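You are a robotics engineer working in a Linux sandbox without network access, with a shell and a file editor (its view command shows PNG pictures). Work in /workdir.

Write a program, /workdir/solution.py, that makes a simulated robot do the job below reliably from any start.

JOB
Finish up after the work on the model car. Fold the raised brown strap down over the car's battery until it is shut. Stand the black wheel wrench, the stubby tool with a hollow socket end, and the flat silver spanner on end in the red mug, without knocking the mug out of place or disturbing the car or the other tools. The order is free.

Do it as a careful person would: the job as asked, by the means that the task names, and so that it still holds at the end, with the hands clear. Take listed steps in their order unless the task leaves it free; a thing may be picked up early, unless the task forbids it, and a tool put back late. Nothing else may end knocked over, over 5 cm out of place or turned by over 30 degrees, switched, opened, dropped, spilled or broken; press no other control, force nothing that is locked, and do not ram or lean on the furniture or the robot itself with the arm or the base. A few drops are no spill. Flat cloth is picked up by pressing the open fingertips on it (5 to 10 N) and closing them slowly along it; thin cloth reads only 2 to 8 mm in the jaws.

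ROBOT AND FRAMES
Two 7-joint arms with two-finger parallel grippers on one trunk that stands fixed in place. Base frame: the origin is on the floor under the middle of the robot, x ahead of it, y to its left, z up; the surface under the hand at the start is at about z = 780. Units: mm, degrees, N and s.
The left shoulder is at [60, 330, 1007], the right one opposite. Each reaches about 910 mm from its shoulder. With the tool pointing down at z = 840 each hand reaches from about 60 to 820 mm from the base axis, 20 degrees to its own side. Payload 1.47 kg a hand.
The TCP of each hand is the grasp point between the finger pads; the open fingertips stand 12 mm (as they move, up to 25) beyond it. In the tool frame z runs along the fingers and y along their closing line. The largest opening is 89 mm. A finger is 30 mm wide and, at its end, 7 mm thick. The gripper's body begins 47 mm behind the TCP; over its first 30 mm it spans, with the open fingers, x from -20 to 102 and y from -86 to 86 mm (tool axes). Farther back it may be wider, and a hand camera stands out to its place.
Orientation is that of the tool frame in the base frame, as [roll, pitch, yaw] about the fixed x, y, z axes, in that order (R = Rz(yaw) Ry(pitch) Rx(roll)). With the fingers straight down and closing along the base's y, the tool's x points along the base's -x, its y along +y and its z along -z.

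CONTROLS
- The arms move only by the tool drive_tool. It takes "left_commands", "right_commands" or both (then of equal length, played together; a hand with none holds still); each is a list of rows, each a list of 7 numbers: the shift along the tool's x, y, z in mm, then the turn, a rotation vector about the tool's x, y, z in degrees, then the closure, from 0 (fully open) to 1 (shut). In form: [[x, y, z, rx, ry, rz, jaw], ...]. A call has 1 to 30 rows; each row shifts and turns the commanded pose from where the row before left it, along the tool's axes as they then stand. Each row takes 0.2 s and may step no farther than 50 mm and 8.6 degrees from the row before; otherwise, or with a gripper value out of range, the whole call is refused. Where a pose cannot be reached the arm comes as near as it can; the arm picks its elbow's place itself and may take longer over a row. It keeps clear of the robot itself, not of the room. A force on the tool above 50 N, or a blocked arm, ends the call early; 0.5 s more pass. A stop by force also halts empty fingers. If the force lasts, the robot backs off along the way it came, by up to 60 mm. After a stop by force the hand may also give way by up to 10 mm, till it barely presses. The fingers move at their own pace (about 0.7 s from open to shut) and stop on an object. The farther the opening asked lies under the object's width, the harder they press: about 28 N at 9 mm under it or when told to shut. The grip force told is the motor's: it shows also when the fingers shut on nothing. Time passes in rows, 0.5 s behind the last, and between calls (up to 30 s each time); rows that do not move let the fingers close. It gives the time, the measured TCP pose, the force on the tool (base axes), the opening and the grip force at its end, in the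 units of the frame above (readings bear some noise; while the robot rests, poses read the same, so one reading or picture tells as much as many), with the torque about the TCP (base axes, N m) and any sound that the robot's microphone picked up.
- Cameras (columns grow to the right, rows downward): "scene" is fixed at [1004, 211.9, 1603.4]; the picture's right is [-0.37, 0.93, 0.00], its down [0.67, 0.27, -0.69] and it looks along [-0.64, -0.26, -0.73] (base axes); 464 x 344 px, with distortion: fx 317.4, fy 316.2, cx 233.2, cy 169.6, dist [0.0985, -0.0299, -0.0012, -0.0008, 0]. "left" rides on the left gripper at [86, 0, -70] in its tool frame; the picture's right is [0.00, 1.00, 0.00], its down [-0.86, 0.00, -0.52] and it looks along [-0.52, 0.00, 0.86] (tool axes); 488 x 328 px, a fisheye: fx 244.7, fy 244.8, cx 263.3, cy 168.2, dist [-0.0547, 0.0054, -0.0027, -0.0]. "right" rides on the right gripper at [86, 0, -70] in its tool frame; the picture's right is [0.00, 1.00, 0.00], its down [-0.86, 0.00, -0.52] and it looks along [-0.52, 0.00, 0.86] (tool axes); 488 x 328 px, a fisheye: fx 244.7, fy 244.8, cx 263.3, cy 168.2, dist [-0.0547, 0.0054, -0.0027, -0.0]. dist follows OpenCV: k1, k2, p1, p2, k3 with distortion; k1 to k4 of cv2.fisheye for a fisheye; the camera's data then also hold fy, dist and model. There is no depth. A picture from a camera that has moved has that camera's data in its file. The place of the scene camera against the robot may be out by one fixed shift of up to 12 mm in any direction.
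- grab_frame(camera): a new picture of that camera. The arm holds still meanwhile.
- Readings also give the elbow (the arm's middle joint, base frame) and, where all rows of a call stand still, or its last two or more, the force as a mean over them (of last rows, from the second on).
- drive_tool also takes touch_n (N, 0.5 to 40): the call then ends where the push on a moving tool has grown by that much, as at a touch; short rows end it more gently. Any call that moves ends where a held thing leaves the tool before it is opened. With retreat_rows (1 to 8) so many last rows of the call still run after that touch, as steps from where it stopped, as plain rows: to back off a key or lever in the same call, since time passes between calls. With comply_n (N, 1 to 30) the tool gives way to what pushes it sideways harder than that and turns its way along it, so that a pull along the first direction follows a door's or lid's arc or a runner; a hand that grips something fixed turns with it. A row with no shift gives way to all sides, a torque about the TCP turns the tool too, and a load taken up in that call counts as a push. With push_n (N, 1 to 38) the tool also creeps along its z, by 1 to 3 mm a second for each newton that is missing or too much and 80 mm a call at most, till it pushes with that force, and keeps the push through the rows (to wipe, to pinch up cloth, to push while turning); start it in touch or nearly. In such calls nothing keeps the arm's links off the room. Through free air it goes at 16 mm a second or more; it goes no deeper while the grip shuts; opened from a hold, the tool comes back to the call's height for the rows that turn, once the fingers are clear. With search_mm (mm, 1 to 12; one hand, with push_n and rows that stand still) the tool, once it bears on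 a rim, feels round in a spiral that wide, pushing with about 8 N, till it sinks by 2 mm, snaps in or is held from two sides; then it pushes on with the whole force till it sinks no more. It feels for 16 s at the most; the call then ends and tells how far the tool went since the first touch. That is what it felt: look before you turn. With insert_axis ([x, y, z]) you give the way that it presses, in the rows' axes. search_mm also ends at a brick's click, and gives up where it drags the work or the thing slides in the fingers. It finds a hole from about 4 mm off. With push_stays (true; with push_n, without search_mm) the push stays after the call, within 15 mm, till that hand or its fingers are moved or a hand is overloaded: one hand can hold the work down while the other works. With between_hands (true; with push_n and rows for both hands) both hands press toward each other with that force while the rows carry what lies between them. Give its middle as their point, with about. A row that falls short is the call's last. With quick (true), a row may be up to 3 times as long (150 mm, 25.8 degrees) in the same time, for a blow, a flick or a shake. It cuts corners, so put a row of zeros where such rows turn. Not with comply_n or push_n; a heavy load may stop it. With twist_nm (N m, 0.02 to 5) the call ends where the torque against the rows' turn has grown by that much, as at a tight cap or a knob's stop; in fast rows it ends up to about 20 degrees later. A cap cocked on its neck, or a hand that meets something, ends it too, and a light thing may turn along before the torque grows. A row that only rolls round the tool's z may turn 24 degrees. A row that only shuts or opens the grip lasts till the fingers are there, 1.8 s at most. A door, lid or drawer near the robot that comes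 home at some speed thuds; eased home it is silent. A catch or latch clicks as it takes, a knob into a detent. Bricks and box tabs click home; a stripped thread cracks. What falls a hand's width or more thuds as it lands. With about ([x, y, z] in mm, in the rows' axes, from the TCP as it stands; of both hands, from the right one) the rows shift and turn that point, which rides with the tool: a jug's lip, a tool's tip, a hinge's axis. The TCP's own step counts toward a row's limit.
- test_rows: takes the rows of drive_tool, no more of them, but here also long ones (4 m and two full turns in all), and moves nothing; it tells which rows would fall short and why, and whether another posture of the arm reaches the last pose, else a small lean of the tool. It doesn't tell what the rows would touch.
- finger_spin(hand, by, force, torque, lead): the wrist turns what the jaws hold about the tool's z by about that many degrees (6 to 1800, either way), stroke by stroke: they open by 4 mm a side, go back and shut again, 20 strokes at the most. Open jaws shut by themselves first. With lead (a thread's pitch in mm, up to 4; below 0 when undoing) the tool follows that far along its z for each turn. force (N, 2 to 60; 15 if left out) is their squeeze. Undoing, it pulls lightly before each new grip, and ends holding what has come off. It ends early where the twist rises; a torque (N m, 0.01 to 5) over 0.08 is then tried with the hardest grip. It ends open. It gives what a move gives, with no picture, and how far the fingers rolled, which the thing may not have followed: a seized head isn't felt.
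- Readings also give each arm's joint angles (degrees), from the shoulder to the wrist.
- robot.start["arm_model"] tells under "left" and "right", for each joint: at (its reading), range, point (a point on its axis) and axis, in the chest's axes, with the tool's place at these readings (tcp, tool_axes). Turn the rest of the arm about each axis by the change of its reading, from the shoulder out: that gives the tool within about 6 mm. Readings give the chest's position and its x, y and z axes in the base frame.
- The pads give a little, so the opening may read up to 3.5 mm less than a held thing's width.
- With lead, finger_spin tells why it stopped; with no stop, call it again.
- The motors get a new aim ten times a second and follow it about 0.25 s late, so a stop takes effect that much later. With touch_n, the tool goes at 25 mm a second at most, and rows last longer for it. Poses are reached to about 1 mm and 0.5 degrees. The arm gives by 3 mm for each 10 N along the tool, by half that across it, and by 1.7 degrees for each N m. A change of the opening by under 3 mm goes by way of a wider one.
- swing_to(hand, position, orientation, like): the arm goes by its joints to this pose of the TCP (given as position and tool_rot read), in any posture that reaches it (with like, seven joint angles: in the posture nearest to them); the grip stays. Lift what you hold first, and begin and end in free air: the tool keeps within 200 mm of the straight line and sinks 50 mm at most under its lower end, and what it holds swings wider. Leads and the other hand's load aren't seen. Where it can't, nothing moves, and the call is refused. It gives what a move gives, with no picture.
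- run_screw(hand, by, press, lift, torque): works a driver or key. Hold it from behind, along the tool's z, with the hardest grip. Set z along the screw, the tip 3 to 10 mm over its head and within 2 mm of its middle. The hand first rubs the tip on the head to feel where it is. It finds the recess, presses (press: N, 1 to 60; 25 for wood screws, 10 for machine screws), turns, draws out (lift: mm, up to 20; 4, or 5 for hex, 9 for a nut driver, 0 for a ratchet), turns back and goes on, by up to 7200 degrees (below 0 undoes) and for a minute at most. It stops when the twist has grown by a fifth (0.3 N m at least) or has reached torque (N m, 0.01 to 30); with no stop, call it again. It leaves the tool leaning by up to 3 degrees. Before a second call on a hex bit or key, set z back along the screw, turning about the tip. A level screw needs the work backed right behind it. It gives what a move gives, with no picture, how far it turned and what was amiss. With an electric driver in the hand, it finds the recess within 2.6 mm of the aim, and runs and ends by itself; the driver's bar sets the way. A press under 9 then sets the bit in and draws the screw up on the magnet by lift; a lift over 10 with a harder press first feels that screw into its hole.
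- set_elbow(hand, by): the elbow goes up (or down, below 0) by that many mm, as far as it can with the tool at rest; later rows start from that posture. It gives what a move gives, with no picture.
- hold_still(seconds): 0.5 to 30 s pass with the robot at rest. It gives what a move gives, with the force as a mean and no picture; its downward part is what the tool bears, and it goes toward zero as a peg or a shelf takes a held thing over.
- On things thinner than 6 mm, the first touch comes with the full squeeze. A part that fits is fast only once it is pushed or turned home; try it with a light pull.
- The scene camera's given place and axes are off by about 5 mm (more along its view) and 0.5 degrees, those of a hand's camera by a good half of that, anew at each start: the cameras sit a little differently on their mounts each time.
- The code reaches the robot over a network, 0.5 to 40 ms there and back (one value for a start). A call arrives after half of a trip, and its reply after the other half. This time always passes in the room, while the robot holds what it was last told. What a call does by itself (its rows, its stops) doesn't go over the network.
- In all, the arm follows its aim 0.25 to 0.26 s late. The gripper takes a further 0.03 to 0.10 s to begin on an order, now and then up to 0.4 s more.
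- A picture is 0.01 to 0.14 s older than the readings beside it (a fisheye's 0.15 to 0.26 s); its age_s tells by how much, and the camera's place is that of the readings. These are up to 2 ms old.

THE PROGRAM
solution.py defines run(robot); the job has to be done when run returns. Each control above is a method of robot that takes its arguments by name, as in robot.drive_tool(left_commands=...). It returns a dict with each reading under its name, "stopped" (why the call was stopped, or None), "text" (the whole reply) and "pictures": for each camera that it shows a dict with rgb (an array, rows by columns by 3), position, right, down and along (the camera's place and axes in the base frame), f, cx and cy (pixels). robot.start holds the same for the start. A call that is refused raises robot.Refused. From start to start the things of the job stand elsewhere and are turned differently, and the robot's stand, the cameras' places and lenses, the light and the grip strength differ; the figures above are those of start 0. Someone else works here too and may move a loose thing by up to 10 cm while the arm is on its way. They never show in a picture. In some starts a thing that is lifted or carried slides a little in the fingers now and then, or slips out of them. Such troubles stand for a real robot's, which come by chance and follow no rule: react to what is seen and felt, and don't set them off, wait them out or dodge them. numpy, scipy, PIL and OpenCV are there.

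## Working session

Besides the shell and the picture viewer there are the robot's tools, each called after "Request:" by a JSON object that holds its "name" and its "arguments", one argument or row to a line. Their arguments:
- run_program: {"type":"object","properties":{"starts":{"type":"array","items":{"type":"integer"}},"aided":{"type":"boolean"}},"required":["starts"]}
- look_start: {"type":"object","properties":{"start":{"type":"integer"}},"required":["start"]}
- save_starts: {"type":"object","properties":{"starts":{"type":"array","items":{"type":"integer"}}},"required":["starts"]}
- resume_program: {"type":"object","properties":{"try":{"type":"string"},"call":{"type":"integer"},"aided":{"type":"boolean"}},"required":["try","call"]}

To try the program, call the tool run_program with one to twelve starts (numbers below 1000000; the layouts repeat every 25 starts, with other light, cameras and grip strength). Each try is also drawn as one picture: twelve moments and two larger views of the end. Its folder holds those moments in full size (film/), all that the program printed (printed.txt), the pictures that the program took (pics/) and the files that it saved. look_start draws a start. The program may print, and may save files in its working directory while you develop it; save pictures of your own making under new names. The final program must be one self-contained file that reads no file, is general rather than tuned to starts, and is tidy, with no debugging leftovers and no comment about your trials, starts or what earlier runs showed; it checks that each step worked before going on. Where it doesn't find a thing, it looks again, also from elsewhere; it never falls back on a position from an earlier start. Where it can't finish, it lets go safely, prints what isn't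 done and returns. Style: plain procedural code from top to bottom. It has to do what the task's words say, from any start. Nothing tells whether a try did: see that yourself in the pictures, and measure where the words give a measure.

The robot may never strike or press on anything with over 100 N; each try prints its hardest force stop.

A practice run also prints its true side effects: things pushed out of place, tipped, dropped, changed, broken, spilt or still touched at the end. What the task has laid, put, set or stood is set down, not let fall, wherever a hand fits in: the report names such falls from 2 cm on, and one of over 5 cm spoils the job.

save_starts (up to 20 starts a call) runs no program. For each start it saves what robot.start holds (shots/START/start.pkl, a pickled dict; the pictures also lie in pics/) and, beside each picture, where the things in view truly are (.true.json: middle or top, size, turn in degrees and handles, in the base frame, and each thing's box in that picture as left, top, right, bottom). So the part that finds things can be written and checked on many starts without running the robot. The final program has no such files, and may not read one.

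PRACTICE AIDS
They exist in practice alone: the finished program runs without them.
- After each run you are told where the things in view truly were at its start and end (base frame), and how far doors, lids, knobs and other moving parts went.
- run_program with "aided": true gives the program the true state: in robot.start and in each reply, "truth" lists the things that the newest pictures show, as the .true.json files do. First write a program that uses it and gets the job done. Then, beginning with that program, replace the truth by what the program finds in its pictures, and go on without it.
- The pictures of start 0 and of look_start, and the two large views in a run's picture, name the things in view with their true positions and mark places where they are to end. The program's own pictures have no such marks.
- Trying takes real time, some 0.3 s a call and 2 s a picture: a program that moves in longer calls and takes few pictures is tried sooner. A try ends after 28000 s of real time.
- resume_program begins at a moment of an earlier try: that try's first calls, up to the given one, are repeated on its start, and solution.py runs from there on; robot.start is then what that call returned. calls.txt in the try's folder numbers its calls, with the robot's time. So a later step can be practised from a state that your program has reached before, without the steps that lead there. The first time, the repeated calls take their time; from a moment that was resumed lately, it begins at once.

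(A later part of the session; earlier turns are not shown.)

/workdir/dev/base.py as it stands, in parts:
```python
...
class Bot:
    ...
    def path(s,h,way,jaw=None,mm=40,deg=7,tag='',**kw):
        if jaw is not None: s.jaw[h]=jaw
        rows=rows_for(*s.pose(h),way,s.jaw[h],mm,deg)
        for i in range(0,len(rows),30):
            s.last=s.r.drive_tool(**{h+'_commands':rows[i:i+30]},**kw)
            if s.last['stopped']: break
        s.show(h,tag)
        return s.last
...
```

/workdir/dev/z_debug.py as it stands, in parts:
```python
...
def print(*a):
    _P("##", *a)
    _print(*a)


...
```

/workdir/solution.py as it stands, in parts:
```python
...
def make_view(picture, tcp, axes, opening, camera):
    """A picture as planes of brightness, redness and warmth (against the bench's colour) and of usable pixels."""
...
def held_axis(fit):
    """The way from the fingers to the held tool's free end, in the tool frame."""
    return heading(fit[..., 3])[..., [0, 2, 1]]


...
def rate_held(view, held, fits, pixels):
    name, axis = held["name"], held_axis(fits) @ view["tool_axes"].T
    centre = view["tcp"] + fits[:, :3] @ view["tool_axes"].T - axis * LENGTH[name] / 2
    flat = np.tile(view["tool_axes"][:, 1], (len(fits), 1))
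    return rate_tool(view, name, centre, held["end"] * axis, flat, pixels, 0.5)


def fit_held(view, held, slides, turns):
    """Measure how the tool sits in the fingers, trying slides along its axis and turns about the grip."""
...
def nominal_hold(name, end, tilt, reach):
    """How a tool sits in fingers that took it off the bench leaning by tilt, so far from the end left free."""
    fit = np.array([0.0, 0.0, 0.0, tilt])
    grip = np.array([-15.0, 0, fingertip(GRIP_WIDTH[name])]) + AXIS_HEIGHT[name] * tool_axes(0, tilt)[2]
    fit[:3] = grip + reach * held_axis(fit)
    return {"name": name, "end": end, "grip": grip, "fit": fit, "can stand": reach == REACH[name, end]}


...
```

```bash
cd /workdir; sed -n 1,400p src/b_see.py
```

```text
# ---------------------------------------------------------------- pictures

def project(view, points):
    """Pixel places of base-frame points in a hand camera's fisheye picture."""
    d = (points - view["position"]) @ view["axes"]
    r = np.hypot(d[..., 0], d[..., 1]) + 1e-9
    t, k = np.arctan2(r, d[..., 2]), view["dist"]
    t2 = np.minimum(t * t, 2.5)
    s = t * (1 + t2 * (k[0] + t2 * (k[1] + t2 * (k[2] + t2 * k[3])))) / r
    return np.stack([view["cx"] + view["f"] * s * d[..., 0], view["cy"] + view["fy"] * s * d[..., 1]], -1)


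def make_view(picture, tcp, axes, opening, camera):
    """A picture as planes of brightness, redness and warmth (against the bench's colour) and of usable pixels."""
    view = {key: picture[key] for key in ("f", "fy", "cx", "cy", "dist")}
    view.update(position=picture["position"] + axes @ camera["shift"], tcp=tcp, tool_axes=axes,
                axes=np.column_stack([picture["right"], picture["down"], picture["along"]]))
    rgb = cv2.GaussianBlur(np.asarray(picture["rgb"], np.float32), (0, 0), 0.6)
    rows, cols = np.indices(rgb.shape[:2])
    usable = (np.hypot(cols - view["cx"], rows - view["cy"]) < 1.02 * view["f"]).astype(np.uint8)
    for corners in box_corners(hand_boxes(opening)[:7]):
        outline = cv2.convexHull(project(view, tcp + corners @ axes.T).round().astype(np.int32))
        cv2.fillConvexPoly(usable, outline, 0)
    usable = cv2.erode(usable, np.ones((9, 9), np.uint8))
    r, g, b = np.log(rgb + 12).transpose(2, 0, 1)
    view["planes"] = np.dstack([(r + g + b) / 3, r - g, g - b, usable]).astype(np.float32)
    if "cast" not in camera:
        _, red, warm, seen = sample(view, ground_grid((250.0, 480.0, -450.0, 450.0), 10.0, BENCH))
        camera["cast"] = np.array([np.median(red[seen]), np.median(warm[seen])])
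    view["planes"][..., 1:3] -= camera["cast"]
    return view


def sample(view, points):
    """Brightness, redness, warmth and usability where the points show in the picture."""
    uv = project(view, points).astype(np.float32).reshape(-1, 2)
    padded = np.resize(uv, (-(-len(uv) // 512), 512, 2))
    values = cv2.remap(view["planes"], padded, None, cv2.INTER_LINEAR).reshape(-1, 4)[:len(uv)]
    light, red, warm, usable = np.moveaxis(values.reshape(*points.shape[:-1], 4), -1, 0)
    return light, red, warm, usable > 0.99


def step_across(view, points, normals, pixels):
    """What the planes gain from outside to inside an outline, and where that can be seen."""
    reach = np.linalg.norm(points - view["position"], axis=-1, keepdims=True) * pixels / view["f"]
    inner, outer = sample(view, points - reach * normals), sample(view, points + reach * normals)
    return inner[0] - outer[0], inner[1] - outer[1], inner[2] - outer[2], inner[3] & outer[3]


def soft(value, scale):
    return value / (np.abs(value) + scale)


def seen_mean(values, weights, seen, least):
    """Weighted mean over what is seen; it falls off when less than the least share is seen."""
    return (values * weights * seen).sum(-1) / np.maximum((weights * seen).sum(-1), least * weights.sum(-1))


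def fit_camera(view, opening):
    """How far the camera sits from where the view has it (tool axes), by the edges of the open fingers."""
    w, tip = opening / 2, fingertip(opening) - 3
    edges = (([15, w + 7, tip - 11], [15, w + 7, tip - 1], [0, 1, 0]), ([15, w + 6, tip], [15, w + 3, tip], [0, 0, 1]),
             ([12, w, tip - 1], [-12, w, tip - 1], [0, -1, 0]), ([-14, w, tip - 5], [-14, w, tip - 35], [0, -1, 0]))
    edges = np.concatenate([np.stack([np.linspace(a, b, 8), np.tile(normal, (8, 1))], 1) for a, b, normal in edges])
    points, normals = np.concatenate([edges, edges * [1, -1, 1]]).transpose(1, 0, 2) @ view["tool_axes"].T

    def rate(shifts, pixels):
        moved = view["tcp"] + points - (shifts @ view["tool_axes"].T)[:, None]
        return soft(-step_across(view, moved, normals, pixels)[0], 0.4).mean(1)
    grid = np.array(list(itertools.product(np.arange(-6.0, 6.1, 1.5), repeat=3)))
    rough, _ = climb(lambda shifts: rate(shifts, 2.0), grid[np.argmax(rate(grid, 3.0))], [0.8] * 3, 1)
    return climb(lambda shifts: rate(shifts, 1.3), rough, [0.4] * 3, 2)


def ground_grid(area, step, z):
    x, y = np.meshgrid(np.arange(area[0], area[1], step), np.arange(area[2], area[3], step), indexing="ij")
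    return np.dstack([x, y, np.full_like(x, z)])


def area_round(place, reach):
    return place[0] - reach, place[0] + reach, place[1] - reach, place[1] + reach


def peaks(rates, count, spacing):
    rates, found = rates.copy(), []
    for _ in range(count):
        i, j = np.unravel_index(np.argmax(rates), rates.shape)
        found.append((i, j))
        rates[max(0, i - spacing):i + spacing + 1, max(0, j - spacing):j + spacing + 1] = -np.inf
    return found


# ---------------------------------------------------------------- finding the tools

def tool_outline(name):
    """Rows of [along, across, normal along, normal across, weight] round a tool."""
    profile = WRENCH_PROFILE if name == "wrench" else SPANNER_PROFILE
    along = np.arange(profile[0, 0] + 2.0, profile[-1, 0] - 1, 3.0)
    half = np.interp(along, *profile.T)
    slope = np.interp(along + 0.5, *profile.T) - np.interp(along - 0.5, *profile.T)
    normals = unit(np.c_[-slope, np.ones_like(slope)])
    side = [np.c_[along, half, normals, np.where(np.abs(slope) > 0.4, 2.0, 1.0)]]
    if name == "wrench":
        side.append([[63 * end, across, end, 0, 2] for end in (-1, 1) for across in (1, 3, 5, 7)])
    else:
        for centre, radius, first, last, sign in ((-76.3, 10.6, 50, 180, 1), (-76.3, 7, 10, 180, -1),
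                                                  (73, 14.4, 55, 130, 1), (74, 7, 95, 180, -1)):
            out = heading(np.arange(first, last, 120.0 / radius))[:, :2]
            side.append(np.c_[[centre, 0] + radius * out, sign * out, np.full(len(out), 1.2 if sign > 0 else 0.7)])
    side = np.vstack(side)
    return np.vstack([side, side * [1, -1, 1, -1, 1]])


OUTLINE = {name: tool_outline(name) for name in LENGTH}


def off_mouth(view, points, mug):
    """How far from the mug's axis the lines of sight to the points pass the height of its rim."""
    ray = view["position"] - points
    passing = points + ray * (MUG_RIM - points[..., 2:]) / np.maximum(ray[..., 2:], 1)
    return np.linalg.norm(passing[..., :2] - mug, axis=-1)


def rate_tool(view, name, centre, axis, flat, pixels, least, mug=None):
    """How well the tool fits the picture at many centres and axes; flat is the way the spanner's width spans.

    With a mug, what its wall hides is left out.
    """
    along, across, n_along, n_across, weights = OUTLINE[name].T
    axis = axis[:, None]
    points = centre[:, None] + along[:, None] * axis
    sight = unit(points - view["position"])
    aside = unit(np.cross(axis, sight))
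    if name == "wrench":
        depth = np.cross(axis, aside)
        bulge = np.sqrt(np.where(along < 0, 12.7, 10.0) ** 2 - np.minimum(across ** 2, 100)) * (np.abs(n_along) == 1)
        points = points - depth * (bulge * np.sign(along * (sight * axis).sum(-1) * (sight * depth).sum(-1)))[..., None]
        points = points + across[:, None] * aside
    else:
        flat = flat[:, None]
        face_on = (aside * flat).sum(-1, keepdims=True)
        aside = aside * np.where(face_on < 0, -1, 1)
        points = points + across[:, None] * flat + 2.2 * (1 - face_on ** 2) * n_across[:, None] * aside
    light, red, warm, seen = step_across(view, points, n_along[:, None] * axis + n_across[:, None] * aside, pixels)
    if mug is not None:
        seen &= (points[..., 2] > MUG_RIM + 3) | (off_mouth(view, points, mug) < MUG_INSIDE - 3)
    if name == "wrench":
        gains = soft(-light, 0.3)
    else:
        edge = np.hypot(light, 2 * (red + warm))
        light, red, warm, _ = step_across(view, points, n_across[:, None] * axis - n_along[:, None] * aside, pixels)
        gains = soft(edge, 0.15) - 0.7 * soft(np.hypot(light, 2 * (red + warm)), 0.15)
    opposite = len(weights) // 2
    gains = 0.2 * gains + 0.8 * np.minimum(gains, np.roll(gains, opposite, 1))
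    return seen_mean(gains, weights, seen & np.roll(seen, opposite, 1), least)


def pixel_size(view, place):
    return np.linalg.norm(place - view["position"]) / view["f"]


def colour_suits(view, name, place):
    """1 if the colour within the outline suits the lying tool (black, or bare metal), down to 0 if not."""
    middle = np.linspace(*lying_ends(name, place), 41)[1:-1, None]
    across = np.linspace(-1, 1, 5)[:, None] * heading(place[2] + 90)
    light, red, warm, seen = sample(view, middle + across * (9 if name == "wrench" else 3))
    beside, _, _, beside_seen = sample(view, middle + across[[0, -1]] * 28)
    seen = seen.all(1)
    if seen.sum() < 12 or not beside_seen.any():
        return 0.0
    ground = np.median(beside[beside_seen])
    plain = (np.abs(np.median(red, 1) - 0.05) < 0.33) & (np.abs(np.median(warm, 1)) < 0.42)
    shade = light.min(1) < ground - 0.4 if name == "wrench" else light.max(1) > ground - 0.8
    return float(np.clip((plain[seen].mean() - 0.65) / 0.28, 0, 1) * np.clip((shade[seen].mean() - 0.4) / 0.4, 0, 1))


def doubt_at(car, places):
    """What a tool's rating loses at these places: a little on the cluttered mat, all off the bench or under the car."""
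    if car is None:
        return np.zeros(places.shape[:-1])
    across, along = np.moveaxis((places[..., :2] - car[:2]) @ heading(car[2] + np.array([0, 90]))[:, :2].T, -1, 0)
    barred = (across < 12 - EDGE_BEFORE_CAR) | ((across > 30) & (np.abs(along - WHEELBASE / 2) < 330))
    return np.where(barred, np.inf, 0.13 * (across > -MAT_BEFORE_CAR))


def fit_lying(view, name, guess):
    """Refine the place of a lying tool; gives it with its rating. Edges that run on past its ends count against it."""
    def rate(rows, pixels):
        return rate_tool(view, name, at_height(rows, guess[3] + AXIS_HEIGHT[name]), heading(rows[:, 2]),
                         heading(rows[:, 2] + 90), pixels, 0.7)
    wide = max(1.2, 2.5 / pixel_size(view, at_height(guess, guess[3])))
    rough, _ = climb(lambda rows: rate(rows, wide), guess[:3], [2.0, 2.0, 1.5], 1)
    place, rating = climb(lambda rows: rate(rows, 1.2), rough, [1.0, 1.0, 0.7], 2)
    runs_on = rate(place + np.array([[-1], [1]]) * LENGTH[name] * heading(place[2]), 2.0).max()
    place = np.r_[place, guess[3]]
    return place, (rating - max(runs_on - 0.08, 0)) * colour_suits(view, name, place)


def find_tool(view, name, area, car, level=BENCH):
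    """Search an area of the bench for a lying tool's outline at every turn; gives its place and a rating."""
    step, margin = 2.5, 38
    grid = ground_grid(np.array(area) + np.array([-1, 1, -1, 1]) * step * margin, step, level + AXIS_HEIGHT[name])
    light, red, warm, seen = sample(view, grid)
    seen = cv2.erode(seen.astype(np.uint8), np.ones((5, 5), np.uint8))
    slopes = [np.gradient(cv2.GaussianBlur(plane, (0, 0), 0.7)) for plane in (light, 2 * (red + warm))]
    if name == "wrench":
        field = (slopes[0][0] + 1j * slopes[0][1]) / (np.hypot(*slopes[0]) + 0.1)
    else:
        field = sum((gx + 1j * gy) ** 2 for gx, gy in slopes) / (sum(gx * gx + gy * gy for gx, gy in slopes) + 0.002)
    shape = [fft.next_fast_len(n) for n in seen.shape]
    spectrum = fft.fft2((field * seen).astype(np.complex64), shape)
    outline = np.vstack([OUTLINE[name], OUTLINE[name] * [-1, 1, -1, 1, 1]])
    best, turn = np.full(seen.shape, -np.inf), np.zeros(seen.shape)
    for yaw in np.arange(0.0, 180.0, 3.0):
        spin = np.exp(1j * np.radians(yaw))
        cells = (outline[:, 0] + 1j * outline[:, 1]) * spin / step
        normals = ((outline[:, 2] + 1j * outline[:, 3]) * spin) ** (1 if name == "wrench" else 2)
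        kernel = np.zeros(shape, np.complex64)
        np.add.at(kernel, (cells.real.round().astype(int), cells.imag.round().astype(int)), normals * outline[:, 4])
        rates = fft.ifft2(spectrum * fft.fft2(kernel).conj()).real[:seen.shape[0], :seen.shape[1]]
        turn[rates > best], best = yaw, np.maximum(best, rates)
    best[:margin] = best[-margin:] = best[:, :margin] = best[:, -margin:] = -np.inf
    best[np.isinf(doubt_at(car, grid))] = -np.inf
    found = [fit_lying(view, name, [*grid[i, j, :2], turn[i, j] + flip, level])
             for i, j in peaks(best, 5, 8) for flip in (0, 180)]
    return max([(place, rating - doubt_at(car, place)) for place, rating in found], key=lambda item: item[1])


def find_clutter(view, name, place):
    """Spheres for whatever else lies on the bench round a tool."""
    grid = ground_grid(area_round(place, 200), 2.0, BENCH + 8)
    light, red, warm, seen = sample(view, grid)
    differs = np.zeros(seen.shape)
    for plane, offset, weight in ((light, 0.0, 1.0), (red, 2.0, 1.5), (warm, 2.0, 1.5)):
        plane = np.where(seen, plane, np.median(plane[seen]))
        ground = cv2.medianBlur(np.clip((plane + offset) * 45, 0, 255).astype(np.uint8), 41) / 45 - offset
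        differs += (weight * (plane - ground)) ** 2
    solid = cv2.morphologyEx((differs > 0.33 ** 2).astype(np.uint8), cv2.MORPH_OPEN, np.ones((5, 5), np.uint8))
    points = grid[::3, ::3][solid[::3, ::3] > 0]
    points = points[segment_distance(points[:, :2], *lying_ends(name, place)[:, :2]) > 21]
    return np.c_[points + 4 * UP, np.full(len(points), 4.0)]


def lying_ends(name, place):
    return at_height(place, place[3] + AXIS_HEIGHT[name]) + np.array([[-0.5], [0.5]]) * LENGTH[name] * heading(place[2])


def held_axis(fit):
    """The way from the fingers to the held tool's free end, in the tool frame."""
    return heading(fit[..., 3])[..., [0, 2, 1]]


def held_ends(held, fit):
    return fit[:3] - np.array([[0.0], [LENGTH[held["name"]]]]) * held_axis(fit)


def without(view, points):
    """The picture with the pixels that a convex body covers marked as unusable."""
    planes = view["planes"].copy()
    outline = cv2.convexHull(project(view, points.reshape(-1, 3)).round().astype(np.int32))
    planes[..., 3] = cv2.fillConvexPoly(planes[..., 3].copy(), outline, 0)
    return dict(view, planes=planes)


def without_held(view, held):
    return without(view, view["tcp"] + box_corners(held_boxes(held)) @ view["tool_axes"].T)


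def without_wrench(view, ends):
    ring = 15 * heading(np.arange(0, 360, 30.0))
    return without(view, ends[:, None] + np.vstack([ring - 6 * UP, ring + 6 * UP]))


def rate_held(view, held, fits, pixels):
    name, axis = held["name"], held_axis(fits) @ view["tool_axes"].T
    centre = view["tcp"] + fits[:, :3] @ view["tool_axes"].T - axis * LENGTH[name] / 2
    flat = np.tile(view["tool_axes"][:, 1], (len(fits), 1))
    return rate_tool(view, name, centre, held["end"] * axis, flat, pixels, 0.5)


def fit_held(view, held, slides, turns):
    """Measure how the tool sits in the fingers, trying slides along its axis and turns about the grip."""
    last, grip = held["fit"], held["grip"]
    reach = (last[:3] - grip) @ held_axis(last)
    sight = unit(last[:3] - CAMERA)
    ways = np.array([[sight[2], 0, -sight[0], 0], [*sight, 0], [0, 1, 0, 0], [0, 0, 0, 1]])

    def rate(rows, pixels):
        fits = last + rows @ ways
        off_grip = np.linalg.norm(np.cross(held_axis(fits), fits[:, :3] - grip), axis=1)
        return (rate_held(view, held, fits, pixels) - 0.01 * (off_grip / 2.5) ** 2
                - 0.015 * np.log1p((rows / [6, 4, 1, 3]) ** 2).sum(1))
    tried = np.array([[0, 0, 0, last[3] + turn] for turn in turns])
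    tried = np.vstack([np.c_[grip + (reach + slide) * held_axis(tried), tried[:, 3]] for slide in slides])
    rows = (tried - last) @ ways.T
    found = []
    for k in np.argsort(-rate(rows, 3.5))[:3]:
        rough, _ = climb(lambda r: rate(r, 2.5), rows[k], [1.0, 2.5, 0.6, 1.5], 1)
        found.append(climb(lambda r: rate(r, 1.5), rough, [0.5, 1.2, 0.3, 0.7], 1))
    best, rating = max(found, key=lambda item: item[1])
    return last + best @ ways, rating


def rate_bar(view, foot, axis, mug):
    """How far spanners that stand in the mug differ from what shows on both their sides, and how much of each shows."""
    along = np.arange(22.0, LENGTH["spanner"] - 2, 5.0)
    points = foot[:, None] + along[:, None] * axis[:, None]
    aside = np.cross(axis[:, None], unit(points - view["position"]))
    offsets = np.where(along[:, None] > 148, [-17, 17, -6, 0, 6], [-11, 11, -3.5, 0, 3.5])
    light, red, warm, seen = sample(view, points[:, :, None] + offsets[..., None] * unit(aside)[:, :, None])
    sides, bar = np.split(np.stack([light, 2 * red, 2 * warm]), [2], -1)
    differs = np.linalg.norm(bar - np.clip(bar, sides.min(-1, keepdims=True), sides.max(-1, keepdims=True)), axis=0)
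    gains = soft(np.maximum(differs - 0.08, 0), 0.15) * np.clip((0.55 - red[..., 2:]) / 0.25, 0, 1)
    past_rim = off_mouth(view, points, mug) - (MUG_RADIUS - 2)
    seen = seen.all(-1) & ((past_rim < -7) | ((past_rim > 7) & (points[..., 2] > MUG_RIM)))
    weights = np.where(along < 90, 0.7, 1.0)
    shown = np.minimum(2 * seen @ weights / weights.sum(), 1)
    side_on = np.minimum(2 * np.linalg.norm(aside, axis=-1).mean(1), 1)
    return seen_mean((gains.max(-1) + gains.mean(-1)) / 2, weights, seen, 1e-6), shown * side_on


def rate_standing(views, name, foot, axis, mug, pixels):
    """How well a tool, at many feet and axes in the mug, fits all the pictures; one of them may show little of it."""
    if name == "wrench":
        rates = np.array([[rate_tool(view, name, foot + axis * LENGTH[name] / 2, end * axis, None, pixels, 0.55, mug)
                           for view in views] for end in (1, -1)])
        return (rates.sum(1) - 0.6 * rates.min(1)).max(0) / (len(views) - 0.6)
    rates, shown = np.array([rate_bar(view, foot, axis, mug) for view in views]).transpose(1, 0, 2)
    return ((shown * rates ** 0.3).sum(0) / np.maximum(shown.sum(0), len(views) / 2)) ** (1 / 0.3)


def find_standing(views, name, mug, others):
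    """The foot and top of a tool that stands in the mug beside the others (all from the mug's axis), or None."""
    room, centre = MUG_INSIDE - AXIS_HEIGHT[name] + 2, at_height(mug, 0.0)

    def line(rows):
        foot = at_height(rows[:, :2], MUG_FLOOR + 2)
        return foot, unit(at_height(rows[:, 2:4], MUG_RIM) - foot)

    def rate(rows, pixels):
        foot, axis = line(rows)
        overlap = np.maximum(np.linalg.norm(rows.reshape(-1, 2, 2), axis=2) - room, 0).sum(1)
        for ends in others:
            shaft = foot[:, None] + np.linspace(0, 130, 14)[:, None] * axis[:, None]
            overlap += np.maximum(11 - segment_distance(shaft, *ends).min(1), 0)
        return rate_standing(views, name, centre + foot, axis, mug, pixels) - 0.03 * overlap
    ring = heading(np.arange(0, 360, 10.0))[:, :2] * (room - 3)
    spots = np.vstack([[[0, 0]], 0.45 * ring[::6], 0.9 * ring[::3]])
    rows = np.array([[*foot, *mouth] for foot in spots for mouth in np.vstack([ring, spots[:7]])])
    rough, _ = max((climb(lambda r: rate(r, 2.5), rows[k], [4.0, 4.0, 2.0, 2.0], 1)
                    for k in np.argsort(-rate(rows, 3.5))[:2]), key=lambda item: item[1])
    best, rating = climb(lambda r: rate(r, 1.3), rough, [2.0, 2.0, 1.0, 1.0], 1)
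    if rating < SEEN_STANDING[name][0] + SEEN_STANDING[name][1] / len(views):
        return None
    foot, axis = line(best[None])
    return np.vstack([foot, foot + axis * (LENGTH[name] - 2)])


# ---------------------------------------------------------------- finding the mug

def rate_mug(view, places, pixels):
    """How well the mug at many places fits the picture: its pale rim and the edges of its red wall."""
    centre = at_height(places, 0.0)[:, None]
    offset = at_height(view["position"], 0.0) - centre
    distance = np.linalg.norm(offset, axis=-1)
    angles = np.arange(-175.0, 180.0, 10.0)
    out, along = heading(bearing(offset) + angles), heading(bearing(offset) + angles + 90)
    rim = centre + (MUG_RIM - 1) * UP + (MUG_RADIUS - 2.3) * out
    reach = np.linalg.norm(rim - view["position"], axis=-1, keepdims=True)
    normals = unit(np.cross(along, view["position"] - rim))
    pixel, half = reach * pixels / view["f"], 1 + 1.3 * np.abs((normals * out).sum(-1, keepdims=True))
    inner, middle, fringe, outer, beyond = (sample(view, rim + normals * shift) for shift in (
        -half - pixel, 0.0, half, half + pixel, half + 2 * pixel))
    facing = distance * np.cos(np.radians(angles)) - MUG_RADIUS
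    walled = facing * (MUG_RIM - BENCH) / reach[..., 0] > 2.5 * pixel[..., 0]
    seen = inner[3] & middle[3] & beyond[3]
    cream = np.clip(2 - np.hypot(inner[1] - 0.15, inner[2] - 0.2) / 0.15, 0, 1)
    ridge = cream * (soft(middle[0] - inner[0], 0.1) + soft(middle[0] - outer[0], 0.1)) / 2
    red = np.where(walled, soft(outer[1] - inner[1], 0.2), soft(fringe[1] - beyond[1], 0.12))

    graze = np.degrees(np.arccos(MUG_RADIUS / np.maximum(distance, MUG_RADIUS)))
    sides = heading(bearing(offset) + graze * np.repeat([-1, 1], 7))
    heights = np.tile(np.linspace(BENCH + 12, MUG_RIM - 8, 7), 2)[:, None] * UP
    foot = centre + (BENCH + 2) * UP + (MUG_RADIUS - 1) * out
    points = np.concatenate([foot, centre + MUG_RADIUS * sides + heights], 1)
    _, wall, _, wall_seen = step_across(view, points, np.concatenate([unit(out - UP), sides], 1), pixels)
    weights = np.concatenate([np.ones(seen.shape), 0.5 * walled,
                              np.clip(3 * distance / reach.mean(1) - 0.8, 0, 1.5) * np.ones(14)], 1)
    return seen_mean(np.concatenate([(ridge + red) / 2, soft(wall, 0.3)], 1), weights,
                     np.concatenate([seen, wall_seen], 1), 0.45)


def fit_mug(view, guess):
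    wide = max(1.5, 3.0 / pixel_size(view, at_height(guess, MUG_RIM)))
    rough, _ = climb(lambda rows: rate_mug(view, rows, wide), guess[:2], [3.0, 3.0], 2)
    return climb(lambda rows: rate_mug(view, rows, 1.5), rough, [1.0, 1.0], 3)
```

```bash
cd /workdir; cat > /tmp/t.py <<'E'
import sys, pickle, glob, numpy as np
sys.path.insert(0,'/workdir')
import solution as S
np.set_printoptions(precision=2, suppress=True, linewidth=170)
def load(f):
    d=pickle.load(open(f,'rb')); v=d['view']
    pic=dict(rgb=d['rgb'], f=v['f'],fy=v['fy'],cx=v['cx'],cy=v['cy'],dist=v['dist'],position=v['position'],right=v['axes'][:,0],down=v['axes'][:,1],along=v['axes'][:,2])
    cam=dict(d['camera'], shift=np.zeros(3))
    return d, S.make_view(pic, v['tcp'], v['tool_axes'], d['opening'], cam)
d,view=load('runs/020_start207/v011.pkl')
held=S.nominal_hold('wrench',1,53.0,112.0)
print(held)
ax=S.held_axis(held['fit'])
for s in range(-30,11,2):
    f=held['fit'].copy(); f[:3]+=s*ax
    out=[]
    for dy in (-1,0,1):
        g=f.copy(); g[1]+=dy
        out+= [S.rate_held(view,held,g[None],p)[0] for p in (3.5,2.5,1.5)]
    print(s,np.array(out))
print(S.fit_held(view,held,np.arange(-40.,21),[0.]))
print(S.fit_held(view,held,np.arange(-5.,6),[0.]))
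E
python3 /tmp/t.py; grep -c "does not sit" runs/0{17,18,19,20}*/printed.txt | grep -v ":0"
```

```text
{'name': 'wrench', 'end': 1, 'grip': array([-4.62,  0.  , 17.03]), 'fit': array([ 62.79,   0.  , 106.48,  53.  ]), 'can stand': True}
-30 [0.47 0.43 0.35 0.48 0.45 0.38 0.49 0.42 0.25]
-28 [0.4  0.38 0.34 0.4  0.39 0.39 0.4  0.35 0.23]
-26 [0.41 0.37 0.31 0.4  0.39 0.31 0.34 0.27 0.12]
-24 [0.44 0.42 0.38 0.42 0.4  0.37 0.36 0.31 0.19]
-22 [0.53 0.49 0.38 0.49 0.44 0.36 0.48 0.4  0.22]
-20 [0.53 0.49 0.37 0.46 0.4  0.34 0.45 0.33 0.18]
-18 [0.51 0.4  0.34 0.44 0.37 0.3  0.45 0.29 0.17]
-16 [0.51 0.35 0.28 0.36 0.3  0.26 0.42 0.26 0.15]
-14 [0.47 0.33 0.25 0.34 0.28 0.24 0.37 0.2  0.11]
-12 [0.36 0.28 0.22 0.29 0.25 0.21 0.33 0.21 0.12]
-10 [0.29 0.24 0.19 0.29 0.27 0.21 0.28 0.2  0.11]
-8 [0.25 0.24 0.2  0.29 0.24 0.19 0.24 0.18 0.11]
-6 [0.26 0.25 0.18 0.26 0.21 0.19 0.26 0.2  0.11]
-4 [0.27 0.23 0.17 0.31 0.25 0.2  0.26 0.19 0.1 ]
-2 [0.29 0.27 0.22 0.34 0.32 0.29 0.29 0.23 0.16]
0 [0.29 0.3  0.25 0.36 0.34 0.31 0.34 0.28 0.19]
2 [0.29 0.23 0.15 0.34 0.29 0.23 0.32 0.24 0.13]
4 [0.25 0.24 0.2  0.3  0.28 0.25 0.24 0.2  0.11]
6 [0.24 0.22 0.17 0.29 0.24 0.2  0.24 0.18 0.09]
8 [0.21 0.2  0.16 0.24 0.22 0.19 0.18 0.15 0.08]
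10 [0.18 0.15 0.12 0.22 0.19 0.16 0.15 0.12 0.06]
(array([47.12, -1.2 , 94.32, 56.1 ]), 0.38088558692949437)
(array([ 57.03,  -0.9 , 111.87,  55.9 ]), 0.41670012167422976)
runs/019_start202/printed.txt:1
runs/020_start202/printed.txt:1
runs/020_start207/printed.txt:1
```

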